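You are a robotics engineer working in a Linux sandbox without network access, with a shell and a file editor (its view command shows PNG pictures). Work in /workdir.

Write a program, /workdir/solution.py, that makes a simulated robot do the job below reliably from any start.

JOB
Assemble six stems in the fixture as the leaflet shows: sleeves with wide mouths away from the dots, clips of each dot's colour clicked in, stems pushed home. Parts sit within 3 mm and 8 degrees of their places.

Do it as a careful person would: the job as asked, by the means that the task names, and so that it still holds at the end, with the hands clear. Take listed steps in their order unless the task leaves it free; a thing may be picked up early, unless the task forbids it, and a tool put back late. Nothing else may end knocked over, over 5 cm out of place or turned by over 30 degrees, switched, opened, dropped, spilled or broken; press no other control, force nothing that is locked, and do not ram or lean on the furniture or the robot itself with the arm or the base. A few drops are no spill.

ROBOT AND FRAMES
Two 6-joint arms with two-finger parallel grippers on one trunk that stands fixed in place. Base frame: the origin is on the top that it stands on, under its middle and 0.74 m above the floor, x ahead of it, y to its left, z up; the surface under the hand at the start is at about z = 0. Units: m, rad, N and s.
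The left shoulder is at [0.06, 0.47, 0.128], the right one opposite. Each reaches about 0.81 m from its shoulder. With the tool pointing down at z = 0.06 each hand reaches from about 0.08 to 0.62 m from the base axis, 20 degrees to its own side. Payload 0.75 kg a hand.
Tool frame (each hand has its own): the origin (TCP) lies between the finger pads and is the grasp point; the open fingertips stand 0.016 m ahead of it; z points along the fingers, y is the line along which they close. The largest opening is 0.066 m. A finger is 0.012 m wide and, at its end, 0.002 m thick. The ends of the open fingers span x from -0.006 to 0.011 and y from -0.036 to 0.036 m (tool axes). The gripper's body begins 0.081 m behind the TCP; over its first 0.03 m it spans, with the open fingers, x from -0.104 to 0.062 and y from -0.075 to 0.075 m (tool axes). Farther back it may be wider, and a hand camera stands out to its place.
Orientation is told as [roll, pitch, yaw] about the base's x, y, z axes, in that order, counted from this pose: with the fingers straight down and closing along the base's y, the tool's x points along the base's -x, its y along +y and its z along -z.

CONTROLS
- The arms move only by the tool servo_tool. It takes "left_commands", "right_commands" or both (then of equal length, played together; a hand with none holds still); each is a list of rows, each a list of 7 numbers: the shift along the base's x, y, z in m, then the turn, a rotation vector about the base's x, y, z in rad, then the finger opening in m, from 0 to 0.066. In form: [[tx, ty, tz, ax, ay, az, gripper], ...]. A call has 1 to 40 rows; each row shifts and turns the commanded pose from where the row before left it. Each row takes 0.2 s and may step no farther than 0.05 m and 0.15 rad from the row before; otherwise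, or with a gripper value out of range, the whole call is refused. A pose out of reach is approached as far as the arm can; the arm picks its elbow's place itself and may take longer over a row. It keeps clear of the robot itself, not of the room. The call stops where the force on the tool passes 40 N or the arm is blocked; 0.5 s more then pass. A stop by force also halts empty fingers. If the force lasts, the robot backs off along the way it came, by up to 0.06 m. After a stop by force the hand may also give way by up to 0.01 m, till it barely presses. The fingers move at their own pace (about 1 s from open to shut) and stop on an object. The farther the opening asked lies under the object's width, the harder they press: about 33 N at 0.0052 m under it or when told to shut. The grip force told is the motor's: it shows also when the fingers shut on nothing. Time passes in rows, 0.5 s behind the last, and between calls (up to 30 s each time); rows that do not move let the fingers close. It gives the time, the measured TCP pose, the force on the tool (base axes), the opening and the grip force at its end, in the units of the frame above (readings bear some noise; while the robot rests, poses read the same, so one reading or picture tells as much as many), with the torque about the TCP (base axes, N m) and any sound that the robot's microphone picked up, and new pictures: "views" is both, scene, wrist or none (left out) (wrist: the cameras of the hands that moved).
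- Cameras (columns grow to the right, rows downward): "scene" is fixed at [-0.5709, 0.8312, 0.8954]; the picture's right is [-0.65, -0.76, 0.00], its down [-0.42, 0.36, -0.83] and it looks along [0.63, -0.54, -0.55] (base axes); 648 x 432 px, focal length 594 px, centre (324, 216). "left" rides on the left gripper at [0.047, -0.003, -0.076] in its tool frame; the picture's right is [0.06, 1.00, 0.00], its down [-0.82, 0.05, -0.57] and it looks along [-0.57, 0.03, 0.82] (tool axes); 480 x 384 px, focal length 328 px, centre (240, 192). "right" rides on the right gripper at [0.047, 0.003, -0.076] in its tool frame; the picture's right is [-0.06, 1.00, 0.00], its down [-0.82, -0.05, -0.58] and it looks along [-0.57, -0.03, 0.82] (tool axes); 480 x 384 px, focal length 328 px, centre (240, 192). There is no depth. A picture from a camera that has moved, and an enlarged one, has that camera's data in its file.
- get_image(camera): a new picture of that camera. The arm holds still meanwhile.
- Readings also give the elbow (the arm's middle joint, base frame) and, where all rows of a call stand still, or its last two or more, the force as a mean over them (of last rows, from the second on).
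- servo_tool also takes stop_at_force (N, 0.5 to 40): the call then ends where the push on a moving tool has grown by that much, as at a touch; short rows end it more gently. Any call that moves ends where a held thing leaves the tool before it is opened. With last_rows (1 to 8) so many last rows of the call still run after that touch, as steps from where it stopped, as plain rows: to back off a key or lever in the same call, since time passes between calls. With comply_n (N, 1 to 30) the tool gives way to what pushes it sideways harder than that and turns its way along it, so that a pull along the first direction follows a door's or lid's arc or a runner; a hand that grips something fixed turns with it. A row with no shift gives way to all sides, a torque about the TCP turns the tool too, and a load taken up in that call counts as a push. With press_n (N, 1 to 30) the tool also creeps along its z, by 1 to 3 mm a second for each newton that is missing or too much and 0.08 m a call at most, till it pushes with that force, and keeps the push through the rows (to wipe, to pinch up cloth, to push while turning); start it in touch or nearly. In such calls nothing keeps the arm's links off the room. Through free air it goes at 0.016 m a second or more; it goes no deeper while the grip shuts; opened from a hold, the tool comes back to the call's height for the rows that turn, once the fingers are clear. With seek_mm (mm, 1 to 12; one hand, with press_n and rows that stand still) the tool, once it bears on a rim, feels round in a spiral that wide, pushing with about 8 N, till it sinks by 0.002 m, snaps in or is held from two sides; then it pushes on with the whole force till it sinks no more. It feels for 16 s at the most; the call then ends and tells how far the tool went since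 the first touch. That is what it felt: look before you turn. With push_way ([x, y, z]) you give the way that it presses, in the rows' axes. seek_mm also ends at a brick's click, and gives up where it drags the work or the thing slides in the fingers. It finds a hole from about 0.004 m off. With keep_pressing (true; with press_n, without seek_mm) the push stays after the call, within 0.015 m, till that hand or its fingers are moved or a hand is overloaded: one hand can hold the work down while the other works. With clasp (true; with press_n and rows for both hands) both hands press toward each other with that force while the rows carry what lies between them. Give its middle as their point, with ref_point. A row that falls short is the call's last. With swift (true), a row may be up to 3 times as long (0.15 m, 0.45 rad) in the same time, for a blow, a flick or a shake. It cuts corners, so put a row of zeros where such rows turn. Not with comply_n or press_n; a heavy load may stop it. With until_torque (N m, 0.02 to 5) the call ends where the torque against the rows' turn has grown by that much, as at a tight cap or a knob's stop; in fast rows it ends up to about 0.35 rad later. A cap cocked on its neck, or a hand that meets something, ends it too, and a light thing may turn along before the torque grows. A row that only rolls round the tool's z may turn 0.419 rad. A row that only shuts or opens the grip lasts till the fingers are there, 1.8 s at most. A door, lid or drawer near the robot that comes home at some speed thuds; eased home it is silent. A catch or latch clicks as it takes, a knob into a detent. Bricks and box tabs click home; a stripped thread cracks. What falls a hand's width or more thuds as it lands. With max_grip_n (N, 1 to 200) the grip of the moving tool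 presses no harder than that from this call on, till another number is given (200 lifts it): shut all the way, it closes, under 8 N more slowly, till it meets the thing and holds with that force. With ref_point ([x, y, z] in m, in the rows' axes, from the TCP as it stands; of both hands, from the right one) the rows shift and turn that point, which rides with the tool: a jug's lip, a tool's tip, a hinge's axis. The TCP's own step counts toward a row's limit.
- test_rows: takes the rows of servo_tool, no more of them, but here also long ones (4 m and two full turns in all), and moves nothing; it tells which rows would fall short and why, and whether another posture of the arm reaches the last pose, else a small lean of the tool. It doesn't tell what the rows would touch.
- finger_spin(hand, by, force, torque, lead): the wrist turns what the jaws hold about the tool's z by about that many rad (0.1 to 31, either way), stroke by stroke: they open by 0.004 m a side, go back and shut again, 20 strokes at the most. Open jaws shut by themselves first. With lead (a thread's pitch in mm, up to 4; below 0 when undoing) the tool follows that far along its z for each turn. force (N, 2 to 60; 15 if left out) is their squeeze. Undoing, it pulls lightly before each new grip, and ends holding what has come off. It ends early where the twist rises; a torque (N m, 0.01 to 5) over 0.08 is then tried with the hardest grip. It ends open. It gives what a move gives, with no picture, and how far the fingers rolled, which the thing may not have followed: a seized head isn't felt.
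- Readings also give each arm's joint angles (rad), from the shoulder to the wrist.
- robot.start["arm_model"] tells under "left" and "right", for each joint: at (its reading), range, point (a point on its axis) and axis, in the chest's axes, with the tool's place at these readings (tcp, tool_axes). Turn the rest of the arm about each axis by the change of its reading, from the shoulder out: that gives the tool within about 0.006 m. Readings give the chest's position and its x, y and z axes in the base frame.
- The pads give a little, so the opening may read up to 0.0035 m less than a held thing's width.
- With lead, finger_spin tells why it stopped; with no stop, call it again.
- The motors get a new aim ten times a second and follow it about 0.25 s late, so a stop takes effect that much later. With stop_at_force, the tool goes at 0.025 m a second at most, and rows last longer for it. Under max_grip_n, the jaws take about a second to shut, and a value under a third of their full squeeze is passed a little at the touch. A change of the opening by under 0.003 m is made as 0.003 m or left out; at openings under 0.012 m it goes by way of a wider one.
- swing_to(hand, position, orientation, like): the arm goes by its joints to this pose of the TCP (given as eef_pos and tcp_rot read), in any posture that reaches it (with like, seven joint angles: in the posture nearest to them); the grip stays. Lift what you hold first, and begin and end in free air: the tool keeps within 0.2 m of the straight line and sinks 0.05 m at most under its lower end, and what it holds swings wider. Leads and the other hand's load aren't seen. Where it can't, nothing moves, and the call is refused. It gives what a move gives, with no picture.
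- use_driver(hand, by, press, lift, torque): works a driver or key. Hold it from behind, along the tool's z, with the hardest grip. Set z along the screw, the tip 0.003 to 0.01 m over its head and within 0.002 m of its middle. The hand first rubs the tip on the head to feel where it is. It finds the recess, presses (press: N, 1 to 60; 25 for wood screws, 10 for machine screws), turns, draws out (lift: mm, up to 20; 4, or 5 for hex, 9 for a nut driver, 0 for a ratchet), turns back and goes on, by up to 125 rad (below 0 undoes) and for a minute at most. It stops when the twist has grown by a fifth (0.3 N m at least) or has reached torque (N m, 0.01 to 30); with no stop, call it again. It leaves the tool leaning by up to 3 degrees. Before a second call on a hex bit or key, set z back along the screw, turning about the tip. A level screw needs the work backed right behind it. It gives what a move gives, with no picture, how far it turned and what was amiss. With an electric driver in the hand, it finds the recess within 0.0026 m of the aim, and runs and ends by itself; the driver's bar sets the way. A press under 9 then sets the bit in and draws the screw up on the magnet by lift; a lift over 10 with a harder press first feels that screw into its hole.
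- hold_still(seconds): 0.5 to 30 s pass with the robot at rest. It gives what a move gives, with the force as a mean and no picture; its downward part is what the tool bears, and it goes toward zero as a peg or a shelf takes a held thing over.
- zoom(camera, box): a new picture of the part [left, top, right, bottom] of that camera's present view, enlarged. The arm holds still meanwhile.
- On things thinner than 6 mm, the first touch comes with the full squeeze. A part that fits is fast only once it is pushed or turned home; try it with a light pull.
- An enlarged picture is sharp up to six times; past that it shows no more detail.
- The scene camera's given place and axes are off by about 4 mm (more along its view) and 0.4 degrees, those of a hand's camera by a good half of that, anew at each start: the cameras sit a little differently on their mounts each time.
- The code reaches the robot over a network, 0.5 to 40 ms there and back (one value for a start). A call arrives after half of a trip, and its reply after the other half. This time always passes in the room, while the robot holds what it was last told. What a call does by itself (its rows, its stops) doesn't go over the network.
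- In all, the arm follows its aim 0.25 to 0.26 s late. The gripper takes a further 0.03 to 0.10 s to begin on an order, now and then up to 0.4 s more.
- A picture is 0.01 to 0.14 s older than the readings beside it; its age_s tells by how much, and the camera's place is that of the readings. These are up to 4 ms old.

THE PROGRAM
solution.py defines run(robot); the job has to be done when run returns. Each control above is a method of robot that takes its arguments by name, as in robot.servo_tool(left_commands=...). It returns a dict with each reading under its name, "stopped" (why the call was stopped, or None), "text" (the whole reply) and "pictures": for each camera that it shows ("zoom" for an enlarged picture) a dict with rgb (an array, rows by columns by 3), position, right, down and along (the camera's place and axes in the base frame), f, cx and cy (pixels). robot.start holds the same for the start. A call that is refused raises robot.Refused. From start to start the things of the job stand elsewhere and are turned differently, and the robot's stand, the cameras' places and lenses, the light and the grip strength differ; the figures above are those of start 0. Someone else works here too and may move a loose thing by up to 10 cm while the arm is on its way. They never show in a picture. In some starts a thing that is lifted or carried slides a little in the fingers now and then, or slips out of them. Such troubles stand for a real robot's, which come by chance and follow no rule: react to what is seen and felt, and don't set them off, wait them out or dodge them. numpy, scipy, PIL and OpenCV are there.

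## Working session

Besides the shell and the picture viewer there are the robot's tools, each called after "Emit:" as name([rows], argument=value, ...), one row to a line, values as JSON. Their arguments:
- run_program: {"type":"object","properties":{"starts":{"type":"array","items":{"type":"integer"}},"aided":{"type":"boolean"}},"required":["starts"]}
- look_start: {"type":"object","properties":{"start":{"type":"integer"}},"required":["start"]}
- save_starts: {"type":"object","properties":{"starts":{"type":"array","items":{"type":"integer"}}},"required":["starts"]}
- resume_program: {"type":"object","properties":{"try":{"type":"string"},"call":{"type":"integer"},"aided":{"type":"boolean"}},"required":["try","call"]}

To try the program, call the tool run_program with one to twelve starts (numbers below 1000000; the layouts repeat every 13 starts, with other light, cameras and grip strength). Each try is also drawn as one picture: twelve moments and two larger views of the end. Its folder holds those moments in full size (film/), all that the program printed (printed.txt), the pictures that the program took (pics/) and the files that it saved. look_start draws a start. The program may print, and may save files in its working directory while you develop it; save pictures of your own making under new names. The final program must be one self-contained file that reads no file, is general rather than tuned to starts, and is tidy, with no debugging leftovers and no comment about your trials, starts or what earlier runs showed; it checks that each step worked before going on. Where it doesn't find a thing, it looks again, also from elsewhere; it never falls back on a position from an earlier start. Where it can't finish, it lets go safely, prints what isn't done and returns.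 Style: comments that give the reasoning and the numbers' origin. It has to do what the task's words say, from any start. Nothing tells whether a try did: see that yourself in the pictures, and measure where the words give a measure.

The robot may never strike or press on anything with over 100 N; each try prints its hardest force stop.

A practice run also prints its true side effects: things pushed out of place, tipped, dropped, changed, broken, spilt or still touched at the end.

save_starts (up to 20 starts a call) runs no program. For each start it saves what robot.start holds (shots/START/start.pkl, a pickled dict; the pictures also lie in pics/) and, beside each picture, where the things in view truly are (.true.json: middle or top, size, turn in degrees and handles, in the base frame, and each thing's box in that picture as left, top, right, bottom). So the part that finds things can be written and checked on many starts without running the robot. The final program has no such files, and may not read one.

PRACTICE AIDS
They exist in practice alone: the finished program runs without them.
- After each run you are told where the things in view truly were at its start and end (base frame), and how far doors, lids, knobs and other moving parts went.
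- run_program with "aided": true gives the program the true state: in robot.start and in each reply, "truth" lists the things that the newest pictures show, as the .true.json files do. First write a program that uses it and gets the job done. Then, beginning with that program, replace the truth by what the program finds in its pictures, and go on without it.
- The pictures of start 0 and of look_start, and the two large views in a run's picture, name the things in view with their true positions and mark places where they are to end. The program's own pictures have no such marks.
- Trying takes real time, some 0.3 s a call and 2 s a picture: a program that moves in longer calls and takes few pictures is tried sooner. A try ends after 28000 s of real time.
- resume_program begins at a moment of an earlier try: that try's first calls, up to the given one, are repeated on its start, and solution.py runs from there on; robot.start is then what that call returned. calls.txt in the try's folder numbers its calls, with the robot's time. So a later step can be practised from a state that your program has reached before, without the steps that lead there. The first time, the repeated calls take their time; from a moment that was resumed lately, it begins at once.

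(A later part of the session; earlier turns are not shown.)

```bash
cd /workdir; cat dev/p5_plan.py dev/hooks.py
```

```text
# ----------------------------------------------------------------------------- planning

CRUISE = 90.0       # fingertips in transit: 30 mm over the filled fixture, for load and sag
OWN_SIDE = 590.0    # the table's half width; a wall or other furniture stands beyond
FAR_SIDE = 320.0    # the other arm waits beyond this

# The outside of the hand is a cross: the fingers' rail, a bracket ahead and the camera behind.
BODY = np.array([(x, y, z) for x in (-30, 25) for y in (-75, -38, 0, 38, 75) for z in (-90, -115)]
                + [(x, y, z) for x, z in ((-108, -105), (-108, -150), (-70, -105), (58, -97)) for y in (-24, 24)]
                + [(x, y, z) for x in (-30, 30) for y in (-35, 35) for z in (-180, -235)], float)

# The size is that of a part's patch of colour, `rests` are the poses in which it can lie on a
# floor (upright first), `gripped` is what the fingers read on it. They take it at one of the
# `spots` along it, their lowest corner `depth` under its axis, at one of the `pitches`. Just
# to move it, any of the `spare_spots` and `rolls` will do.
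Kind = namedtuple("Kind", "name shape length width rests opening gripped depth spots ends pitches spare_spots rolls")
# The hand's pose is in a level frame at the part's middle. Only a square grasp serves for fitting.
Grasp = namedtuple("Grasp", "cost hand opening square")
NO_GRASP = Grasp(np.inf, None, None, False)


def rests(*poses):
    return [shift(z=height) @ turn(z=yaw * DEG) @ turn(roll * DEG, pitch * DEG) for height, roll, pitch, yaw in poses]


# A sleeve is taken between its lugs. It can also lie on a lug, or on its pocket.
SLEEVE = Kind("sleeve", sleeve_shape(), 96, 20,
              rests((SLEEVE_AXIS, 0, 0, 0), (SLEEVE_AXIS, 180, 0, 0),
                    *((z, s * roll, 0, 0) for z, roll in ((13.2, 42), (17, 90), (13.2, 138)) for s in (-1, 1))),
              42, 28.1, 6.0, (1.6,), (0, 180), (0, -8, 8, -16, 16, -23, 23, -30, 30), (1.6, -34, 41), (0, 10, 36, 45))
# A clip is taken by its upper half, clear of the pocket's rails. It can lie on five of its sides.
CLIPS = {colour: Kind(colour + " clip", clip_shape(colour), 16, 10,
                      rests((CLIP_MIDDLE, 0, 0, 0), (4, 180, 0, 0), (5.4, 90, 0, 0), (5.4, -90, 0, 0), (8.5, 0, -90, 0), (8.5, 0, -90, 90)),
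                      24, 10.3, 0.5, (0,), (0, 180), SLEEVE.pitches, (0,), (0, 10, 20)) for colour in ("red", "green", "blue")}
# A stem is taken behind its middle, leaning back, so that the camera sees the tip ahead.
STEM = Kind("stem", stem_shape(), 210, 7, rests((STEM_AXIS, 0, 0, 0)),
            26, 8.0, 4.0, (-50, -30, -12), (0,), (-12, -18, -9, -6, -24), (-12, -55, 35, 85), (0, 10, 20))

# The normals of the flats that the pads line up with: every 45 degrees round a part, and its ends.
FLATS = np.array([(0, np.cos(a), np.sin(a)) for a in np.arange(8) * 45 * DEG] + [(1, 0, 0), (-1, 0, 0)])


class Part:
    """A part rests on a level floor at this height, or, if that is None, is perched anyhow."""

    def __init__(self, kind, place, floor=None, score=1.0):
        self.kind, self.floor, self.score = kind, floor, score
        self.handled = False
        self.put(place)

    def put(self, place):
        self.rest = max(self.kind.rests, key=lambda rest: round(rest[2, :3] @ place[2, :3], 6))
        self.ground = level(place @ inv(self.rest), self.floor)
        self.pose = place if self.floor is None else self.ground @ self.rest
        self.frame = pose(self.ground[:3, :3], self.pose[:3, 3])

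    @property
    def upright(self):
        return self.rest is self.kind.rests[0]

    @property
    def small(self):
        return self.kind.length < 30

    @property
    def block(self):
        half = np.array([self.kind.length / 2 + 3, 0.7 * self.kind.width, 0.65 * self.kind.width])
        return self.pose, -half, half


def fingers(opening):
    """Points on the outside of the fingers, in the hand's frame."""
    outline = ((-5, 1.8, 0), (5, 1.8, 0), (-9, 4, -12), (7, 7, -12), (10, 13, -25), (14, 21, -44), (-23, 5, -50))
    return np.array([(x, s * (opening / 2 + y), z) for x, y, z in outline for s in (-1, 1)])


def clearance(points, blocks):
    """How far each point is from the nearest of these blocks: (pose, low corner, high corner)."""
    gaps = [np.full(len(points), np.inf)]
    for place, low, high in blocks:
        p = apply(inv(place), points)
        gaps.append(np.maximum(low - p, p - high).max(1))
    return np.min(gaps, 0)


def raised(hand, z):
    """The hand drawn back along its fingers up to this height."""
    return hand @ shift(z=max(z - hand[2, 3], 0) / hand[2, 2])


def grasp_pose(spot, end, pitch, depth, roll=0):
    """The hand in the part's frame. The fingertips are 10 mm wide, so a corner dips with
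    pitch; they are set so that the slanting pads stay centred on the spot."""
    slant = np.sin(pitch * DEG)
    return (shift(spot) @ turn(x=roll * DEG) @ turn(z=end * DEG)
            @ hand_pose(-(2 + 1.5 * depth) * slant, 0, 5 * abs(slant) - depth, 0, pitch * DEG))


def pinched(held):
    """Where a part ends up in the hand's frame once the pads have closed on it."""
    flat = FLATS[np.argmax(FLATS @ held[1, :3])]
    axis = np.cross(flat, held[1, :3])
    spot = shift(inv(held)[0, 3])
    held = held @ spot @ turn(*axis * np.arcsin(norm(axis)) / (norm(axis) + 1e-9))
    return shift(y=-held[1, 3]) @ held @ inv(spot)


def landing(kind, held):
    """The most upright rest in which a part held like this can be laid down with level
    jaws (off slanting ones it rolls), and with the hand's body off the table."""
    def merit(rest):
        hand = rest @ inv(held)
        return rest[2, 2] - 10 * max(abs(hand[2, 1]) - 0.3, 0) - max(10 - apply(hand, BODY)[:, 2].min(), 0) / 5
    return max(kind.rests, key=merit)


def makeshifts(kind):
    """Grasps that will do to move a part: anywhere along it, rolled, or shallow."""
    grasps = []
    for spot, end, pitch, roll, loss in product(kind.spare_spots, (0, 180), (0, -15, 15, -30, 28, -45),
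                                                {s * roll for roll in kind.rolls for s in (-1, 1)}, (0, 0.1, 0.2, 0.3)):
        cost = abs(spot) / 25 + abs(pitch) / 12 + abs(roll) / 6 + 20 * loss
        # Rolled, the lower finger is in the way of going deep, the more so the wider they open.
        grasps.append(Grasp(cost, grasp_pose(spot, end, pitch, kind.depth - loss * kind.width, roll),
                            kind.gripped + 8 if roll else kind.opening, False))
    return grasps


def rightings(part):
    """Grasps after which a tumbled part can be laid down more upright than it is."""
    if part.small:
        # The hand's body lets it pitch from -52 to 38 degrees: just a quarter turn. The
        # clip's closed sides are a better hold than its ends.
        hands = [turn(z=end * DEG) @ hand_pose(pitch=pitch * DEG) @ shift(z=-1.2) for end in range(0, 360, 90) for pitch in (-52, 38)]
        grasps = [Grasp(2 * abs(hand[:3, 1] @ part.rest[:3, 0]), hand, 28, False) for hand in hands]
    else:
        # From 33 degrees the pads turn a sleeve on to its next flat.
        grasps = [Grasp(abs(pitch) / 12, grasp_pose(1.6, end, pitch, 2, roll), 36, False)
                  for end in (0, 180) for pitch in (0, -15, 15) for roll in (-33, 33)]
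    return [grasp for grasp in grasps
            if landing(part.kind, pinched(inv(part.frame @ grasp.hand) @ part.pose))[2, 2] > part.rest[2, 2] + 0.1]


class Planner:
    """Chooses grasps, viewpoints and routes that the arms can reach without touching anything."""

    def __init__(self, arms):
        self.arms = arms
        # Upright cylinders in the base frame (centre, radius, top): the mast, which leans back,
        # and the arms' feet and turrets.
        self.columns = [((x, 0), radius, top) for x, radius, top in ((-10, 50, 65), (-10, 34, 135), (-25, 30, 250), (-70, 50, 2000))]
        self.columns += [(arm.pivots[0, :2], radius, top) for arm in arms for radius, top in ((100, 25), (88, 55), (75, 80), (55, 170))]
        self.room = []                      # blocks: the leaflet and the wall
        self.bench = []                     # the fixture and the clips' rack, where the fingers work
        self.loose = []                     # parts seen lying about

    def distances(self, arm, points, bench=True):
        """How far each of these points in the world is from the nearest fixed thing."""
        p, outwards = apply(inv(arm.base), points), points[:, 1] * np.sign(arm.pivots[0, 1])
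        gaps = [OWN_SIDE - outwards, FAR_SIDE + outwards, clearance(points, self.room + (self.bench if bench else []))]
        gaps += [np.maximum(np.hypot(*(p[:, :2] - centre).T) - radius, p[:, 2] - top) for centre, radius, top in self.columns]
        return np.min(gaps, 0)

    def neighbours(self, part):
        return self.bench + [other.block for other in self.loose if other is not part]

    def strain(self, arm, hand, q, load=(), working=False):
        """A cost for one pose: 0 if easy, growing near obstacles and the ends of the joints'
        ranges, infinite if unsafe. `load` holds points of a carried part in the hand's frame."""
        if q is None or q[2] < 0.5 or abs(q[5]) > 2.93:
            return np.inf
        body, tips = apply(hand, BODY), apply(hand, np.vstack([fingers(44), *load]))
        room = min(self.distances(arm, body).min(), body[:, 2].min() - 4,
                   clearance(body, [part.block for part in self.loose]).min(),
                   self.distances(arm, tips, not working).min(),
                   self.distances(arm, arm.links(q)).min() - 26)                # half a link's width
        if room < 6:
            return np.inf
        return (max(0, 25 - room) / 5 + 60 * max(0, q[0] - SWING[1] + 0.07) + 8 * max(0, 1.0 - q[2])
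                + 5 * max(0, abs(q[5]) - 2.6))

    def cost(self, arm, hands, working=True):
        """The worst strain among these poses."""
        worst = 0.0
        for hand in hands:
            worst = max(worst, self.strain(arm, hand, arm.joints_for(hand), working=working))
            if worst == np.inf:
                break
        return worst

    def easiest(self, arm, hands):
        """The first of these poses that is easy, else the least hard."""
        return min(hands, key=lambda hand: max(self.cost(arm, [hand]), 3))

    def above(self, arm, hand):
        """Where the approach to this pose begins. That is at cruising height, but lower
        where the arm would be at full stretch or would lean back against the wall."""
        heights = [z for z in (CRUISE, 72, 55) if z > hand[2, 3] + 28] or [max(hand[2, 3], CRUISE)]
        costs = [self.cost(arm, [raised(hand, z)], False) + (CRUISE - z) / 12 for z in heights]
        return raised(hand, heights[np.argmin(costs)])

    def approach(self, arm, hand):
        """The cost of coming down to this pose."""
        if self.cost(arm, [hand]) == np.inf:
            return np.inf
        over = self.above(arm, hand)
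        return self.cost(arm, [hand, over]) + (CRUISE - over[2, 3]) / 12

    def holds(self, kind, places):
        """For each arm, the square grasps with which it can hold a part at all these places and
        see its front end (25 of the 30 degrees in view), each with what it costs more than its best."""
        holds = {}
        for arm in self.arms:
            grasps = []
            for spot, end, pitch in product(kind.spots, kind.ends, kind.pitches):
                hand = grasp_pose(spot, end, pitch, kind.depth)
                tip = apply(inv(hand @ arm.mount), (kind.length / 2 * np.cos(end * DEG), 0, 0))
                if tip[1] < tip[2] * np.tan(25 * DEG):
                    cost = (abs(pitch - kind.pitches[0]) + abs(spot - kind.spots[0])) / 8
                    grasps.append(Grasp(cost + self.cost(arm, [place @ hand for place in places]), hand, kind.opening, True))
            least = min(grasp.cost for grasp in grasps)
            holds[arm] = [grasp._replace(cost=grasp.cost - least) for grasp in grasps if grasp.cost < np.inf]
        return holds

    def grasp(self, part, grasps, limit=np.inf):
        """The best of these grasps (listed by arm) for a part as it lies, and its arm."""
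        best, chosen = NO_GRASP, None
        for grasp, arm in sorted(((grasp, arm) for arm in grasps for grasp in grasps[arm]), key=lambda pair: pair[0].cost):
            if grasp.cost >= min(best.cost, limit):
                break
            hand = part.frame @ grasp.hand
            tips = apply(hand, fingers(grasp.opening))
            if part.floor is None or (tips[:, 2].min() > 0 and clearance(tips, self.neighbours(part)).min() > 2):
                cost = grasp.cost + self.approach(arm, hand)
                if cost < min(best.cost, limit):
                    best, chosen = grasp._replace(cost=cost), arm
        return best, chosen

    def useful_grasp(self, part, holds, limit):
        """One of the holds for an upright part, else a grasp that rights it."""
        if part.upright:
            return self.grasp(part, holds, limit)
        return self.grasp(part, dict.fromkeys(self.arms, rightings(part) if part.floor is not None else []), limit + 3)

    def handy_spot(self, arm, holds):
        """The arm's load as it would lie in the nearest free place where it can be put down and
        taken up again with ease. None if there is none."""
        kind = arm.load.kind
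        rest = landing(kind, arm.held)
        here = level(arm.hand @ arm.held @ inv(rest), 0)
        outline = list(product(np.linspace(-0.55, 0.55, 12) * kind.length, (-kind.width, 0, kind.width), [0]))
        moves = product(range(-420, 421, 35), range(-420, 421, 35), range(-150, 181, 30))
        for x, y, yaw in sorted(moves, key=lambda move: np.hypot(move[0], move[1]) + abs(move[2])):
            part = Part(kind, shift(x, y) @ here @ turn(z=yaw * DEG) @ rest, 0)
            points, hand = apply(part.frame, outline), part.pose @ inv(arm.held)
            if (min(self.distances(arm, points).min(), clearance(points, self.neighbours(part)).min()) > 20
                    and clearance(apply(hand, fingers(kind.opening)), self.neighbours(part)).min() > 5
                    and apply(inv(arm.base), points)[:, 0].min() > 0 and self.approach(arm, hand) < 6
                    and self.useful_grasp(part, holds, 3)[1]):
                return part
        return None

    def viewpoint(self, arm, point, distance, yaws=range(0, 360, 30)):
        """A hand pose from which the camera looks at this point, as steeply as may be, or None."""
        best = (np.inf, None)
        for pitch in (15, 0, -15):
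            for yaw in yaws:
                hand = hand_pose(0, 0, 0, yaw * DEG, pitch * DEG)
                hand = shift(*(point - apply(hand @ arm.mount, (0, 0, distance)))) @ hand
                q = arm.joints_for(hand)
                cost = self.strain(arm, hand, q)
                if cost < np.inf:
                    best = min(best, (cost + (15 - pitch) / 10 + norm(q - arm.q) / 2, hand), key=lambda item: item[0])
        return best[1]

    def route(self, arm, goal):
        """Hand poses that lead to a goal in free air: up if need be, then straight across if
        that is free, else by way of one pose in the open in front of the arm's base."""
        load = []
        if arm.load:
            kind = arm.load.kind
            ends = product(np.linspace(-0.53, 0.53, 7) * kind.length, (-0.7 * kind.width, 0.7 * kind.width), [-0.6 * kind.width])
            load = [apply(arm.held, list(ends))]
        start = arm.hand
        if start[2, 3] < 50 or self.strain(arm, start, arm.q, load) == np.inf:
            start = self.above(arm, start)

        def free(a, b):
            return all(q is not None and (self.strain(arm, hand, q, load) < np.inf or norm(gap(hand, goal)[:3]) < 1)
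                       for hand, q in arm.along(a, b))

        if free(start, goal):
            return [start, goal]
        inward = -np.sign(arm.pivots[0, 1])
        vias = [arm.base @ shift(*arm.pivots[0, :2]) @ turn(z=inward * swing * DEG) @ hand_pose(radius, 0, z, yaw * DEG)
                for swing, radius, z, yaw in product((15, 35, 55, 70), (260, 340, 420), (CRUISE, 180), range(-150, 151, 50))]
        vias.sort(key=lambda via: sum(norm(d[:3]) + 60 * norm(d[3:]) for d in (gap(start, via), gap(via, goal))))
        for via in vias:
            if self.strain(arm, via, arm.joints_for(via), load) < np.inf and free(start, via) and free(via, goal):
                return [start, via, goal]
        raise Mishap(f"the {arm.side} arm finds no free way")

# ============================== development hooks
import pickle, time, sys, os
np.set_printoptions(suppress=True, linewidth=220, precision=2)
_log = open('log.txt', 'a', buffering=1)
_raw = open('raw.pkl', 'ab')
DBG = dict(calls=0, pics=0, clock=0, truth=None, save=True)
def log(*a): print(f"[{DBG['calls']} {DBG['clock']:.0f}s]", *a, file=_log)
def fmt(T):
    e = Rotation.from_matrix(T[:3, :3]).as_euler('xyz') / DEG
    return f"({T[0,3]:.1f},{T[1,3]:.1f},{T[2,3]:.1f}|{e[0]:.1f},{e[1]:.1f},{e[2]:.1f})"
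def fmh(T): return fmt(T @ pose(DOWN))
class Spy:
    def __init__(s, r): pickle.dump({a: b for a, b in r.start.items() if a != 'pictures'}, open('start.pkl', 'wb')); s.r = r; s.start = r.start; s.Refused = r.Refused
    def __getattr__(s, n):
        f = getattr(s.r, n)
        def g(**k):
            if n == 'servo_tool': flush_pics()
            DBG['calls'] += 1; r = f(**k); DBG['clock'] = r.get('clock', DBG['clock'])
            if r.get('truth'): DBG['truth'] = r['truth']
            if n == 'servo_tool':
                pickle.dump((DBG['calls'], k, {a: b for a, b in r.items() if a not in ('pictures', 'truth', 'text')}), _raw); _raw.flush()
                h = 'left' if 'left_commands' in k else 'right'; rows = np.array(k[h + '_commands'])
                ex = {a: b for a, b in r.items() if not (a.startswith(('left_', 'right_', 'chest', 'stops so', 'stopped in')) or a.endswith('z of') or a in ('clock', 'text', 'pictures', 'truth', 'arm_model') or b is None)}
                more = [l for l in r['text'].split('\n') if l and not l.startswith(('left', 'right', 'chest', 'clock', 'truth', 'heard', 'stop'))]
                if more: ex['text'] = more
                log(' ', h[0], len(rows), (rows[:, :3].sum(0) * 1000).round(1), f"g{rows[-1,6]*1000:.0f}", {a: b for a, b in k.items() if 'commands' not in a and a != 'views'} or '', '->', (np.array(r[h + '_eef_pos']) * 1000).round(1), 'F', r[h + '_force'], f"w{r[h+'_gripper_width']*1000:.1f}", ex or '')
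            return r
        return g
_pinit = Picture.__init__
def _pi(s, data):
    _pinit(s, data); DBG['pics'] += 1; s.n = DBG['calls']; s.data = data; s.ms = []; s.truth = DBG['truth']
Picture.__init__ = _pi
_minit = Match.__init__
NAMES = {id(FIXTURE): 'fix', id(SLEEVE.shape): 'sleeve', id(STEM.shape): 'stem', id(LEAFLET): 'leaf', **{id(k.shape): 'clip' for k in CLIPS.values()}}
def _mi(s, picture, shape, guess, cov, blockers=()):
    t = time.time(); _minit(s, picture, shape, guess, cov, blockers); name = NAMES.get(id(shape), 'other')
    d = twist(inv(guess) @ s.pose); d[3:] /= DEG
    picture.ms.append(dict(name=name, colour=shape.colour, guess=guess, cov=cov, pose=s.pose, score=s.score, merit=s.merit, blockers=[(NAMES.get(id(a)), b) for a, b in blockers], px=s._view(s.pose)[0]))
    log(f"   match {name} pic{picture.n} score {s.score:.2f} n {s.seen} d {d.round(1)} wh {s.whole:.2f} m {s.merit:.0f} {time.time()-t:.2f}s")
    if picture not in PENDING: PENDING.append(picture)
PENDING = []
def flush_pics():
    while PENDING:
        picture = PENDING.pop()
        if not DBG['save']: continue
        over = cv2.resize(cv2.convertScaleAbs(picture.rgb, alpha=1.35), None, fx=2, fy=2, interpolation=cv2.INTER_CUBIC)
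        for m in picture.ms:
            if any(o['name'] == m['name'] and o['merit'] > m['merit'] and norm(o['pose'][:3, 3] - m['pose'][:3, 3]) < 30 for o in picture.ms): continue
            px = m['px']
            for u in ((px[picture.shows(px)] + .5) * 2 - .5).round().astype(int): over[u[1]:u[1] + 2, u[0]:u[0] + 2] = dict(fix=(0, 255, 255), sleeve=(255, 255, 0)).get(m['name'], (255, 255, 255))
        os.makedirs('o', exist_ok=True); cv2.imwrite(f'o/{picture.n}.jpg', over[..., ::-1])
        pickle.dump(dict(data={k: v for k, v in picture.data.items() if k != 'rgb'}, png=cv2.imencode('.png', picture.rgb)[1], free=np.packbits(picture.free), ms=[{k: v for k, v in m.items() if k != 'px'} for m in picture.ms], arm=getattr(picture, 'arm', None), truth=picture.truth), open(f'o/{picture.n}.pkl', 'wb'))
Match.__init__ = _mi
_apic = Arm.picture
def _ap(s, *a, **k):
    p = _apic(s, *a, **k); p.arm = dict(side=s.side, hand=s.hand, mount=s.mount, q=s.q, width=s.width, base=s.base); return p
Arm.picture = _ap
def snap(arm, name, box=None):
    r = arm.robot.get_image(camera=arm.side) if box is None else arm.robot.zoom(camera=arm.side, box=box)
    cv2.imwrite(name + '.png', list(r['pictures'].values())[0]['rgb'][..., ::-1])
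def truth(kind): return [t for t in DBG['truth'] if kind in t['name']]
def brief(kind): return [(t['centre'], t['yaw'], t['tilt'], t['foot_top_z']) for t in truth(kind) if t['centre'][2] > 0.028]
def tpose(t): return shift(*np.array(t['centre']) * 1000) @ turn(z=t['yaw'] * DEG)
GLOB = dict(FIXTURE=FIXTURE, SLEEVE=SLEEVE, STEM=STEM, **{'c' + k: v for k, v in CLIPS.items()})
GLOB.update({f'{k}r{i}': r for k, v in list(GLOB.items()) if k != 'FIXTURE' for i, r in enumerate(v.rests)})
CLS = dict(Bay=Bay, Picture=Picture, Job=Job, Arm=Arm, Planner=Planner, Part=Part, Grasp=Grasp)
def _flat(o, seen):
    for k, v in GLOB.items():
        if o is v: return ('#g', k)
    if isinstance(o, Spy): return ('#r',)
    if isinstance(o, Grasp): return ('#t', [_flat(v, seen) for v in o])
    if isinstance(o, Picture): return ('#o', 'Picture', id(o), {k: ('#v', getattr(o, k)) for k in ('f', 'centre', 'size')})
    if type(o).__name__ in CLS:
        if id(o) in seen: return ('#ref', id(o))
        seen.add(id(o)); return ('#o', type(o).__name__, id(o), {k: _flat(v, seen) for k, v in o.__dict__.items()})
    if isinstance(o, dict): return ('#d', [(_flat(k, seen), _flat(v, seen)) for k, v in o.items()])
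    if isinstance(o, (list, tuple)): return ('#l' if isinstance(o, list) else '#u', [_flat(v, seen) for v in o])
    return ('#v', o)
def _unflat(f, robot, seen):
    u = lambda x: _unflat(x, robot, seen); t = f[0]
    if t == '#g': return GLOB[f[1]]
    if t == '#r': return robot
    if t == '#t': return Grasp(*map(u, f[1]))
    if t == '#ref': return seen[f[1]]
    if t == '#o':
        o = seen[f[2]] = CLS[f[1]].__new__(CLS[f[1]]); o.__dict__.update({k: u(v) for k, v in f[3].items()}); return o
    if t == '#d': return {u(k): u(v) for k, v in f[1]}
    if t == '#l': return [u(v) for v in f[1]]
    if t == '#u': return tuple(u(v) for v in f[1])
    return f[1]
def save_job(job, name):
    os.makedirs('ck', exist_ok=True); pickle.dump((_flat(job, set()), DBG['calls']), open(f'ck/{name}.pkl', 'wb')); log('CHECKPOINT', name, DBG['calls'])
def load_job(robot, f):
    d, DBG['calls'] = pickle.load(open(f, 'rb')); old = _unflat(d, robot, {})
    job = Job(robot); fresh = job.arms; job.__dict__.update(old.__dict__)
    for a, b in zip(job.arms, fresh):
        a.__dict__.update({k: v for k, v in b.__dict__.items() if k not in a.__dict__}); a._note(robot.start)
    return job
def wrap(cls, name, before=None, after=None):
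    f = getattr(cls, name)
    def g(*a, **k):
        if before: before(*a, **k)
        r = f(*a, **k)
        if after: after(r, *a, **k)
        return r
    setattr(cls, name, g)
T0 = time.time()
def _loc(r, a, p, shape, guesses, *b, **k):
    log('  located', NAMES.get(id(shape)), 'NONE' if r is None else fmt(r), 'hand', fmh(a.hand))
wrap(Arm, 'believe', after=lambda r, a, s: log('  located', 'NONE' if r is None else fmt(r), f'score {s.score:.2f}', 'hand', fmh(a.hand)))
wrap(Arm, 'locate_held', after=lambda r, a, p, shape, guess, *b, **k: log('  held', fmt(pose(DOWN) @ guess), '->', 'NONE' if r is None else fmt(pose(DOWN) @ r)))
wrap(Arm, 'go', after=lambda r, a, h, *b, **k: log('  go', fmh(h), 'off', gap(h, a.hand)[:3].round(1)))
wrap(Arm, 'lean', after=lambda r, a, e: log('  lean', e.round(0), fmh(a.hand)))
wrap(Arm, 'feel', after=lambda r, a, *b, **k: log('  felt', r, fmh(a.hand)))
wrap(Job, 'scan', after=lambda r, j, *b: log(' known', [(p.kind.name, p.pose[:2, 3].round().astype(int).tolist(), int(heading(p.ground) / DEG), int(np.arccos(p.rest[2, 2]) / DEG), round(float(p.score), 2)) for p in j.plan.loose]))
wrap(Job, 'prepare', after=lambda r, j: log('PREPARED', ''.join(b.colour[0] for b in j.bays), len(j.plan.loose), fmt(inv(j.arms[0].base)), fmt(inv(j.arms[1].base)), [(p.kind.name[:2], *p.pose[:3, 3].round().astype(int).tolist(), round(float(p.score), 2)) for p in j.plan.loose]))
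wrap(Job, 'choose', after=lambda r, j, *b: log(' CHOSE', r and (r[0].kind.name, fmt(r[0].pose), r[2].side, round(float(r[1].cost), 1), fmh(r[1].hand), 'square' if r[1].square else 'SHUNT')))
def _att(j, step, bay, *b):
    save_job(j, f'{step}{bay.number}'); log('STEP', step, bay.number, f'real {time.time()-T0:.0f}s')
wrap(Job, 'attempt', before=_att)
_merr = Mishap.__init__
def _mm(s, *a): _merr(s, *a); log('MISHAP', *a); DBG['mishap'] = True
Mishap.__init__ = _mm
def allthings(robot):
    r = robot.get_image(camera='scene'); cv2.imwrite(f"scene{DBG['calls']}.jpg", r['pictures']['scene']['rgb'][..., ::-1])
    return [(t['name'].split()[-2][:3] + t['name'].split()[-1][:3], [int(round(v * 1000)) for v in t['centre']], t['yaw'], t['tilt']) for t in r.get('truth') or []]
def _rec(j, *b):
    if DBG['truth']: log('TRUTH', allthings(j.busy.robot))
wrap(Job, 'recover', before=_rec)
wrap(Job, 'run', after=lambda r, j: DBG['truth'] and log('FINAL', allthings(j.busy.robot)))
def _chk(r, j, a, p, bay):
    if DBG['truth']: log('  TRUE', [(t['name'].split()[-1], [int(round(v * 1000)) for v in t['centre']], t['yaw'], t['tilt']) for t in DBG['truth'] if t['centre'][2] > 0.028 and abs(t['centre'][0] * 1000 - apply(inv(a.base), (bay.x, 0, 0))[0]) < 24])
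wrap(Job, 'check_sleeve', after=_chk)
_run = run
def run(robot):
    try: main(Spy(robot))
    finally: flush_pics(); log('END', f'real {time.time()-T0:.0f}s')
main = _run
```

```bash
cd /workdir; sed -n 1,290p dev/p6_job.py
```

```text
# ----------------------------------------------------------------------------- the job

UP = np.array([0, 0, 1.0])
EXACT = np.zeros(6)
HOME = 32.7         # a stem's middle along its sleeve when its collar meets the wide mouth
BORE_PLAY = 2.5     # the bore is this much wider than the stem all round, so the stem lies low
CLIP_SEAT = 12.2    # a clip's middle over the sleeve's axis once it has clicked in,
CLIP_PROUD = 3.5    # and how much higher it lies on the catches before that
TRIES = 6           # at each step


def near(seen, wanted, limits):
    return seen is not None and (np.abs(twist(inv(wanted) @ seen)) < limits).all()


class Bay:
    def __init__(self, number):
        self.number, self.x = number, bay_x(number)
        # The sleeve's narrow end, and with it the clip's roller, points to the dot.
        self.seat = shift(self.x, 0, SEAT) @ turn(z=-90 * DEG)
        self.colour = None
        self.sleeve = self.clip = self.stem = None      # the poses of the parts that are in it
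        self.clicked = self.home = False

    def contents(self):
        return [(kind.shape, place) for kind, place in ((SLEEVE, self.sleeve), (CLIPS.get(self.colour), self.clip), (STEM, self.stem))
                if place is not None]

    def lacks(self):
        """The steps that are still to do here."""
        return [step for step, done in (("sleeve", self.sleeve is not None), ("clip", self.clicked), ("stem", self.home)) if not done]


class Job:
    def __init__(self, robot):
        self.arms = [Arm(robot, "right"), Arm(robot, "left")]
        self.plan = Planner(self.arms)
        self.bays = [Bay(number) for number in range(6)]
        self.busy = None                    # the one arm that is not parked
        self.holds = {}                     # by a kind's name, the grasps that will fit the next one
        self.searches = 0

    # ---- getting about

    def park(self, arm):
        arm.opening = 66.0
        self.move(arm, arm.base @ hand_pose(400, np.sign(arm.pivots[0, 1]) * 430, 200))

    def move(self, arm, goal):
        """Up, across and down."""
        for hand in self.plan.route(arm, goal):
            error = gap(arm.hand, hand)
            if norm(error[:3]) > 8 or norm(error[3:]) > 3 * DEG:
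                arm.go(hand)

    def travel(self, arm, goal):
        if self.busy not in (None, arm):
            self.park(self.busy)
        self.busy = arm
        self.move(arm, goal)

    def view(self, arm, point, distance, **options):
        """A picture of this point, or None if this arm can't get one."""
        hand = self.plan.viewpoint(arm, np.array(point, float), distance, **options)
        if hand is None:
            return None
        arm.opening = 66.0
        self.travel(arm, hand)
        return arm.picture()

    def blockers(self, arm, shape, x=0.0):
        """All that may hide a thing of this shape in the fixture at x, but for the thing itself."""
        things = [(other, place) for bay in self.bays for other, place in bay.contents()
                  if shape is FIXTURE or abs(bay.x - x) < (1.5 * PITCH if other is not shape else 0) or 0.5 < abs(bay.x - x) / PITCH < 1.5]
        if shape is not FIXTURE:
            things.append((FIXTURE, np.eye(4)))
        return things + ([(arm.load.kind.shape, arm.hand @ arm.held)] if arm.load else [])

    def see_fixture(self, arm, picture):
        return arm.locate(picture, FIXTURE, [np.eye(4)], EXACT, self.blockers(arm, FIXTURE)) is not None

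    def see_fitted(self, arm, picture, kind, guesses, loose):
        return arm.locate(picture, kind.shape, guesses, loose, self.blockers(arm, kind.shape, guesses[0][0, 3]))

    def resee_sleeve(self, arm, picture, bay, loose):
        place = self.see_fitted(arm, picture, SLEEVE, [bay.sleeve], loose)
        if place is not None:
            bay.sleeve = place

    # ---- finding things

    def spots(self, arm):
        """Points that, seen from 380 mm, cover this arm's half of the table."""
        side = np.sign(arm.pivots[0, 1])
        return [apply(arm.base, (x, side * y, 0))
                for x, y in ((310, 200), (530, 260), (530, 440), (290, 420), (70, 250), (110, 70))]

    def find_fixture(self):
        """Make the fixture the world's origin. Both arms have to reach it, so begin between them."""
        for arm in self.arms:
            for point in [(330, 0, 0)] + self.spots(arm):
                picture = self.view(arm, point, 380)
                for patch in picture.patches(arm.camera, "grey", 295, 165, PLATE)[:3] if picture else []:
                    best = max((arm.sight(picture, FIXTURE, level(patch, 0) @ turn(z=end), spread(10, 10, 0, 0, 0, 3))
                                for end in (0, np.pi)), key=lambda s: s.merit)
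                    # The bays are all alike, so a fit that is one bay off looks nearly as good.
                    best = max((arm.sight(picture, FIXTURE, level(best.pose) @ shift(x), spread(5, 5, 0, 0, 0, 1))
                                for x in (-PITCH, 0, PITCH)), key=lambda s: s.merit)
                    if best.score > 0.5:
                        return arm, level(best.pose)
        raise Mishap("the fixture is nowhere to be seen")

    def calibrate(self, arm):
        """Show the filter the fixture from several sides, and read the dots meanwhile."""
        facing, seen = -np.sign(arm.pivots[0, 1]), 0
        for x, distance, yaw in ((0, 330, 90), (-40, 250, 30), (40, 210, 75), (-80, 220, -15)):
            picture = self.view(arm, (x, -facing * 30, BEAM), distance, yaws=facing * (yaw + np.array([0, 15])))
            if picture and self.see_fixture(arm, picture):
                seen += 1
                self.read_dots(arm, picture)
        if seen < 2:
            raise Mishap(f"the {arm.side} camera does not make out the fixture")

    def read_dots(self, arm, picture):
        disc = np.array([(x, y, 0) for x in (-4, 0, 4) for y in (-4, 0, 4)])
        for bay, colour in product(self.bays, CLIPS):
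            if picture.share(colour, apply(inv(arm.camera), disc + (bay.x, DOT_Y, PLATE))) > 0.85:
                bay.colour = colour

    def find_leaflet(self, arm):
        """It stands right behind the fixture, and the wall 40 mm behind its top. Until it is
        found, all of that strip counts as taken."""
        picture = self.view(arm, (230, 0, 60), 480, yaws=(-30, -15, 0, 15, 30))
        place = picture and arm.locate(picture, LEAFLET, [shift(175)], spread(8, 25, 0.5, 0.2, 0.5, 3))
        if place is not None:
            self.plan.room[0] = (place @ turn(y=30 * DEG), (0, -210, 0), (60, 210, 304))

    def identify(self, arm, picture, part, loose):
        """The best sighting of a part near its pose, either way round and in any rest. Where two
        fit about equally, it is taken to be upright, and as it was believed to be."""
        blockers = self.blockers(arm, part.kind.shape, part.pose[0, 3]) if part.floor is None else []
        sightings = [(arm.sight(picture, part.kind.shape, part.ground @ turn(z=end), loose, blockers, rest),
                      (1.1 if rest is part.kind.rests[0] else 1) * (1.05 if rest is part.rest and not end else 1))
                     for rest in part.kind.rests for end in (0, np.pi)]
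        return max(sightings, key=lambda pair: pair[0].merit * pair[1])[0]

    def scan(self, arm, picture, kinds):
        """Add the parts of these kinds that lie about in this picture to the list."""
        plan, eye = self.plan, arm.camera[:3, 3]
        for kind in kinds:
            for patch in picture.patches(arm.camera, kind.shape.colour, kind.length, kind.width, kind.rests[0][2, 3])[:8]:
                part = Part(kind, patch, 0)
                racked = shift(*(eye - patch[:3, 3]) * RACK / (eye[2] - patch[2, 3])) @ patch
                ring = apply(inv(arm.camera) @ racked, [(15 * np.cos(a), 15 * np.sin(a), -3) for a in np.arange(16) * np.pi / 8])
                if part.small and picture.share("wood", ring) > 0.5:
                    part = Part(kind, racked, RACK)
                middle = level(part.pose, 5)[None, :3, 3]
                if min(plan.distances(arm, middle, False), clearance(middle, plan.bench[:1])) < 0:
                    continue
                best = self.identify(arm, arm.picture(part.pose[:3, 3]) if part.small else picture, part,
                                     spread(2 + kind.length / 30, 3, 0.3, 0.5, 0.3, 1 + 200 / kind.length))
                found = Part(kind, best.pose, part.floor, best.score * best.whole)
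                same = [other for other in plan.loose if other.kind is kind and
                        (np.abs(apply(inv(other.frame), found.pose[:3, 3])[:2]) < (kind.length * 0.7 + 8, 20)).all()]
                if best.score > ENOUGH and best.whole > 0.6 and all(other.score < found.score for other in same):
                    plan.loose = [other for other in plan.loose if other not in same] + [found]

    def survey(self, arm):
        for point in self.spots(arm):
            picture = self.view(arm, point, 380)
            if picture:
                self.scan(arm, picture, [SLEEVE, STEM, *CLIPS.values()])

    def look_for(self, arm, kind, point):
        picture = self.view(arm, point, 300)
        if picture:
            self.scan(arm, picture, [kind])

    def search(self, kind):
        """Look the table over again until a part of this kind turns up, each time from
        other viewpoints."""
        self.searches += 1
        offset, distance = ((0, 340), (70, 270), (-70, 270))[self.searches % 3]
        for arm in sorted(self.arms, key=lambda arm: arm is not self.busy):
            for point in self.spots(arm):
                picture = self.view(arm, point + (offset, offset / 2, 0), distance)
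                if picture:
                    self.scan(arm, picture, [kind])
                if any(part.kind is kind for part in self.plan.loose):
                    return

    def prepare(self):
        for arm in self.arms:
            self.park(arm)
        for arm in self.arms:
            if not (arm.find_mount() or self.view(arm, self.spots(arm)[0], 300) and arm.find_mount()):
                raise Mishap(f"the {arm.side} camera does not make out its fingers")
        first, fixture = self.find_fixture()
        self.plan.bench = [(np.eye(4), (-150, -100, -20), (150, 68, PLATE)), (np.eye(4), (-141, -58, 0), (141, 58, 62))]
        self.plan.room = [(shift(165) @ turn(y=30 * DEG), (0, -260, 0), (60, 260, 304)),
                          (shift(365), (0, -2000, 0), (500, 2000, 2000))]
        for arm in self.arms:
            arm.anchor(inv(fixture), spread(25, 25, 0, 0, 0, 4) if arm is first else spread(4, 4, 0, 0, 0, 1))
        for arm in sorted(self.arms, key=lambda arm: arm is not first):
            arm.base = first.base
            self.calibrate(arm)
            if arm is first:
                self.find_leaflet(arm)
            self.survey(arm)
        # The rack reaches 25 mm to each side of every clip on it.
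        self.plan.bench += [(part.ground, (-22, -26, -40), (22, 26, -0.5)) for part in self.plan.loose if part.floor]
        if not all(bay.colour for bay in self.bays):
            raise Mishap("the colours of the dots can't be read")

    # ---- taking a part

    def choose(self, kind):
        """A part of this kind, and the grasp and arm to fit it with, or else to move it. First
        come those that are perched or have tumbled, or lie next to the fixture, where stems
        will stick out; then the awkward ones, since the near bays leave more choice."""
        plan, options = self.plan, []
        for part in [part for part in plan.loose if part.kind is kind]:
            grasp, arm = plan.useful_grasp(part, self.holds[kind.name], 8)
            urgency = 200 * (part.floor is None) + 100 * (not part.upright) + 50 * part.handled + 30 * (np.abs(part.pose[:2, 3]) < 170).all()
            options.append((urgency + (grasp.cost if arm else -1), part, grasp, arm))
        for _, part, grasp, arm in sorted(options, key=lambda option: -option[0]):
            if arm is None:
                grasp, arm = plan.grasp(part, dict.fromkeys(self.arms, makeshifts(kind)))
            if arm:
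                return part, grasp, arm
            plan.loose.remove(part)
        return None

    def pick(self, part, grasp, arm):
        """One try at taking a part. It is looked at twice on the way down, as it may have been moved."""
        planned, rest, arm.opening = part.frame, part.rest, 66.0
        self.travel(arm, self.plan.above(arm, planned @ grasp.hand))
        tilts = (2, 8, 4) if part.floor is None else (0.3, 0.5, 0.3)
        for first in (True, False):
            picture = arm.picture(part.pose[:3, 3] if part.small else None)
            place = arm.believe(self.identify(arm, picture, part, spread(7, 7, *tilts, 4 + 4 * part.small)) if first else
                                arm.sight(picture, part.kind.shape, part.frame, spread(2, 2, *tilts, 2), (), inv(part.frame) @ part.pose))
            if place is None:
                self.plan.loose.remove(part)
                return self.look_for(arm, part.kind, part.pose[:3, 3])
            part.put(place)
            if (part.rest is not rest or not near(part.frame, planned, spread(15, 15, 15, 1, 1, 8))
                    or self.plan.cost(arm, [part.frame @ grasp.hand]) == np.inf):
                return None         # to be planned anew
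            if first:
                arm.go(part.frame @ grasp.hand @ shift(z=-30))
        self.close_on(part, grasp, arm)

    def close_on(self, part, grasp, arm):
        kind, hand = part.kind, part.frame @ grasp.hand
        arm.opening = grasp.opening
        arm.go(hand @ shift(z=-16), 8)
        arm.go(hand @ shift(z=-9), 8)
        arm.settle(hand @ shift(z=-9), (1.5, 3))
        if kind is STEM and part.floor == 0:
            # A thin rod's picture tells little about its height, so feel for the table.
            arm.feel(hand[:3, 2], 20)
            part.pose = shift(z=apply(arm.hand, fingers(grasp.opening))[:, 2].min() - 0.3) @ part.pose
        else:
            arm.go(hand, 8)
            arm.settle(hand, (1.5, 1.2), 2)
        arm.grip(0)
        if abs(arm.width - kind.gripped) > 2 if grasp.square else arm.width < 5:
            arm.grip(grasp.opening)
            raise Mishap(f"the fingers did not close on the {kind.name}")
        self.plan.loose.remove(part)
        arm.take(part, pinched(inv(arm.hand) @ part.pose), grasp)
        arm.go(shift(z=16) @ arm.hand, 15)
        arm.go(self.plan.above(arm, arm.hand), 25)

    def put_down(self, arm):
        """Lay the load where it can be taken squarely."""
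        part = self.plan.handy_spot(arm, self.holds[arm.load.kind.name])
        if part is None:
            raise Mishap(f"there is no room to put the {arm.load.kind.name} down")
        hand = part.pose @ inv(arm.held)
        self.travel(arm, self.plan.above(arm, hand))
        arm.go(hand @ shift(z=-20), 25)
        arm.check_grip()
        self.lower(arm, shift(z=0.5) @ hand)
        self.let_go(arm, 30)
        part.handled = True
        self.plan.loose.append(part)
```

```bash
cd /workdir; sed -n 290,540p dev/p6_job.py
```

```text
        self.plan.loose.append(part)

    def lower(self, arm, hand):
        arm.go(shift(z=8) @ hand, 8)
        arm.go(shift(z=3) @ hand, 4)
        arm.settle(hand, (6, 1), 3)

    def fetch(self, kind, places):
        """The arm that holds a part of this kind ready for these places; it fetches one unless
        it still does. One that has given trouble twice is put down and taken afresh."""
        self.holds[kind.name] = self.plan.holds(kind, places)
        for _ in range(16):
            arm = self.busy
            if arm.load and arm.load.kind is kind and arm.grasp.square and arm.troubles < 2:
                return arm
            if arm.load:
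                self.put_down(arm)
            choice = self.choose(kind)
            if choice:
                self.pick(*choice)
            else:
                self.search(kind)
        raise Mishap(f"no {kind.name} can be taken")

    def see_load(self, arm, picture, loose):
        arm.check_grip()
        for scale in (1, 3):
            held = arm.locate_held(picture, arm.load.kind.shape, arm.held, scale * loose)
            if held is not None:
                arm.held = held
                return
        raise Mishap(f"the {arm.load.kind.name} can't be made out between the fingers")

    def bring(self, arm, place, bay, height):
        """Carry the load over its place and take bearings from a row of the bay's posts."""
        arm.check_grip()
        hand = shift(z=height) @ place @ inv(arm.held)
        hands = [arm.aimed(hand, np.array([bay.x, y, POSTS])) for y in (-48, 48)]
        self.travel(arm, self.plan.easiest(arm, sorted(hands, key=lambda other: norm(gap(hand, other))) + [hand]))
        picture = arm.picture()
        self.see_load(arm, picture, spread(2, 0.7, 2, 3, 4, 1.5))
        if not self.see_fixture(arm, picture):
            raise Mishap("the fixture can't be made out")
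        return picture

    def let_go(self, arm, rise):
        arm.grip(arm.grasp.opening)
        arm.load = None
        arm.go(arm.hand @ shift(z=-rise), 15)

    def look_at(self, arm, point, z):
        """Open wide, rise to this height and take a picture of the point."""
        arm.opening = 66.0
        hand = raised(arm.hand, z)
        arm.go(self.plan.easiest(arm, [arm.aimed(hand, point), hand, shift(*(arm.base[:3, 1] * np.sign(arm.pivots[0, 1]) * 40)) @ hand]))
        picture = arm.picture()
        self.see_fixture(arm, picture)
        return picture

    # ---- the sleeves

    def fit_sleeve(self, bay):
        arm = self.fetch(SLEEVE, [bay.seat, shift(z=28) @ bay.seat])
        self.bring(arm, bay.seat, bay, 50)
        hand = bay.seat @ inv(arm.held)
        for z, pace in ((26, 25), (16, 8)):
            arm.go(shift(z=z) @ hand, pace)
        arm.settle(shift(z=16) @ hand, (1.5, 4), 2)
        for z in (8, -1.5):
            arm.sink(shift(z=z) @ hand)
        # The cradle leaves 0.7 mm at the ends, less than the arm's scatter. So rock the sleeve
        # in under a light push, by 3 mm more than the joints' friction swallows.
        for _ in range(2):
            arm.rock(bay.seat, [(4, 3, -1), (6, -3, -1), (-5, -3, -1), (-5, 3, -1), (2, 0, -1)])
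            if arm.hand[2, 3] - hand[2, 3] < 2:
                break
            arm.sink(shift(z=-1.5) @ hand)
        else:
            raise Mishap("the sleeve is caught on the posts")
        self.let_go(arm, 30)
        self.check_sleeve(arm, self.look_at(arm, bay.seat[:3, 3] + 20 * arm.hand[:3, 0] * (1, 1, 0), CRUISE), bay)

    def check_sleeve(self, arm, picture, bay):
        place = self.see_fitted(arm, picture, SLEEVE, [bay.seat @ turn(x=roll * DEG) for roll in (0, -45, 45)], spread(1.5, 1.5, 1.5, 8, 2, 2))
        if not near(place, bay.seat, spread(2, 2, 2.5, 6, 2.5, 2.5)):
            bay.sleeve, bay.home = None, False
            self.plan.loose.append(Part(SLEEVE, bay.seat if place is None else place))
            raise Mishap("the sleeve does not sit in its cradle")
        bay.sleeve = place

    # ---- the clips

    def fit_clip(self, bay):
        kind, pocket = CLIPS[bay.colour], shift(POCKET, 0, CLIP_SEAT + CLIP_PROUD)
        arm = self.fetch(kind, [shift(z=z) @ bay.sleeve @ pocket for z in (0, 20)])
        self.resee_sleeve(arm, self.bring(arm, bay.sleeve @ pocket, bay, 32), bay, spread(0.7, 0.7, 0.3, 1.5, 0.3, 0.5))
        for z in (15, 8):
            arm.go(shift(z=z) @ bay.sleeve @ pocket @ inv(arm.held), 15)
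        picture = arm.picture()
        self.see_load(arm, picture, spread(0.7, 0.3, 0.5, 1, 2, 1))
        self.resee_sleeve(arm, picture, bay, spread(0.5, 0.5, 0.3, 1, 0.3, 0.3))
        # The pocket leaves 1 mm all round.
        hand = bay.sleeve @ pocket @ inv(arm.held)
        arm.sink(shift(z=4) @ hand)
        arm.settle(shift(z=3) @ hand, (0.8, 2.5))
        arm.sounds = ""
        arm.sink(shift(z=-1.5) @ hand)
        self.let_go(arm, 14)
        picture = arm.picture()
        self.resee_sleeve(arm, picture, bay, spread(0.7, 0.7, 0.3, 2, 0.3, 0.5))
        place = bay.sleeve @ pocket
        clip = arm.locate(picture, kind.shape, [place, place @ turn(z=np.pi)], spread(1, 1, 1, 4, 4, 4))
        if not near(clip, place, spread(2, 2, 4.5, 9, 9, 9)):
            self.plan.loose.append(Part(kind, place if clip is None else clip))
            raise Mishap("the clip does not lie in its pocket")
        if "snap" not in arm.sounds and not self.press(arm, clip):
            self.plan.loose.append(Part(kind, clip))
            raise Mishap("the clip has not clicked in")
        bay.clip, bay.clicked = place @ shift(z=-CLIP_PROUD), True

    def press(self, arm, clip):
        """Press on the clip with the shut fingertips, 4 N more at a time, until it clicks. In
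        the grip it would only slide."""
        hand = arm.hand
        corner = max(((x, 0, 0) for x in (-5, 5)), key=lambda c: -apply(hand, c)[2])
        corner = np.array(corner) * min(1, abs(hand[2, 0]) / 0.1)
        hand = shift(*(apply(clip, (0, 0, CLIP_MIDDLE)) - apply(hand, corner))) @ hand
        arm.grip(0)
        arm.go(shift(z=5) @ hand, 8)
        arm.settle(shift(z=4) @ hand, (1.2, 2.5), 2)
        arm.sink(shift(z=-1) @ hand)
        for _ in range(7):
            if "snap" not in arm.sounds:
                arm.lean(-4 * UP)
        arm.go(shift(z=25) @ arm.hand, 15)
        return "snap" in arm.sounds

    # ---- the stems

    def fit_stem(self, bay):
        if bay.stem is None:
            self.thread(bay)
        self.push_home(self.arms[1], bay)

    def thread(self, bay):
        def stem_at(tip):
            # Aim 1 mm high: a sleeve that is lifted falls back, one that is pressed is levered out.
            return level(bay.sleeve) @ shift(tip - 108, 0, 1)

        arm = self.fetch(STEM, [shift(z=20) @ stem_at(70), stem_at(-90)])
        # The fingers stop 15 mm short of the sleeve's mouth.
        last = min(85, -66 + 108 - inv(arm.held)[0, 3])
        self.resee_sleeve(arm, self.bring(arm, stem_at(last), bay, 50), bay, spread(0.7, 0.7, 0.3, 1.5, 0.3, 0.5))
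        arm.go(shift(z=30) @ stem_at(-95) @ inv(arm.held))
        for tip in (-80, -68):
            arm.go(stem_at(tip) @ inv(arm.held), 15)
        picture = arm.picture()
        self.see_load(arm, picture, spread(1, 0.5, 0.7, 1, 1, 0.7))
        self.resee_sleeve(arm, picture, bay, spread(0.5, 0.5, 0.3, 1, 0.3, 0.3))
        # Only ever forwards: a joint that turns back makes the hand swerve.
        for tip in np.r_[-60, np.linspace(-53, last, 10)]:
            arm.go(stem_at(tip) @ inv(arm.held), 8)
            lag = -(inv(stem_at(tip)) @ arm.hand @ arm.held)[0, 3]
            if lag > 5 and tip < 50:
                for back in np.arange(tip - lag - 12, -90, -15):
                    arm.go(stem_at(back) @ inv(arm.held), 8)
                raise Mishap("the stem is stuck")
        bay.stem = arm.hand @ arm.held
        self.let_go(arm, 18)

    def push_home(self, arm, bay):
        """Push the head with the fingers' front edges, which leaves the stem free to follow the
        bore. Leaning back by 20 degrees makes these edges upright."""
        axis = level(bay.sleeve)
        head = apply(inv(axis) @ bay.stem, (-108, 0, 0))[0]

        def hand_at(x, z=-9):
            return axis @ hand_pose(x, 0, z, 0, -20 * DEG)

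        if arm is not self.busy or norm(gap(arm.hand, hand_at(head))[:3]) > 120:
            self.travel(arm, self.plan.above(arm, hand_at(head - 32)))
        arm.opening = 6.0
        arm.go(hand_at(head - 32, 14))
        for x in np.linspace(min(head - 22, -100), -88, max(int((-88 - head) / 15), 0) + 3):
            arm.go(hand_at(x), 8)
        forwards = axis[:3, 0]
        arm.feel(forwards, 18)
        arm.lean(10 * forwards)
        arm.go(hand_at(-100, 0), 10)
        arm.go(hand_at(-100, 25), 15)
        bay.stem = axis @ shift(HOME, 0, -BORE_PLAY)
        picture = self.look_at(arm, apply(axis, (-55, 0, 0)), CRUISE)
        self.check_sleeve(arm, picture, bay)
        home = level(bay.sleeve) @ shift(HOME, 0, -BORE_PLAY)
        place = self.see_fitted(arm, picture, STEM, [home], spread(4, 1, 0.3, 8, 0.2, 1))
        if not near(place, home, spread(2, 2.5, 2.5, 7, 4, 4)):
            bay.stem = home @ shift(-60) if place is None else place
            raise Mishap("the stem is not home")
        bay.home = True
        self.plan.bench.append((home, (-108, -9, -40), (108, 9, 7)))

    # ---- the whole

    def recover(self):
        """Get the hand into free air, and see where a lost part has got to."""
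        arm, lost = self.busy, None
        if arm.load and not arm.holding:
            lost, arm.load = Part(arm.load.kind, arm.hand @ arm.held), None
        arm.troubles += 1
        arm.go(self.plan.above(arm, arm.hand), 20)
        if lost:
            self.look_for(arm, lost.kind, lost.pose[:3, 3] * (1, 1, 0))

    def attempt(self, goal, bay):
        """Do this step in this bay, and before it any earlier one that has come undone."""
        steps, mishap = {"sleeve": self.fit_sleeve, "clip": self.fit_clip, "stem": self.fit_stem}, None
        for _ in range(TRIES):
            try:
                if mishap:
                    self.recover()
                while goal in bay.lacks():
                    steps[bay.lacks()[0]](bay)
                return
            except Mishap as error:
                mishap = error
                print(f"Bay {bay.number + 1}: {mishap}.")
        raise Mishap(f"bay {bay.number + 1} can't be finished")

    def run(self):
        """The leaflet's order: the nearest bay whole, then five sleeves, five clips, five stems."""
        self.prepare()
        first, *others = self.bays
        for bays in ([first], others):
            for goal, bay in product(("sleeve", "clip", "stem"), bays):
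                self.attempt(goal, bay)
        self.park(self.busy)


def run(robot):
    try:
        Job(robot).run()
    except Mishap as mishap:
        print(f"Not done: {mishap}.")
```

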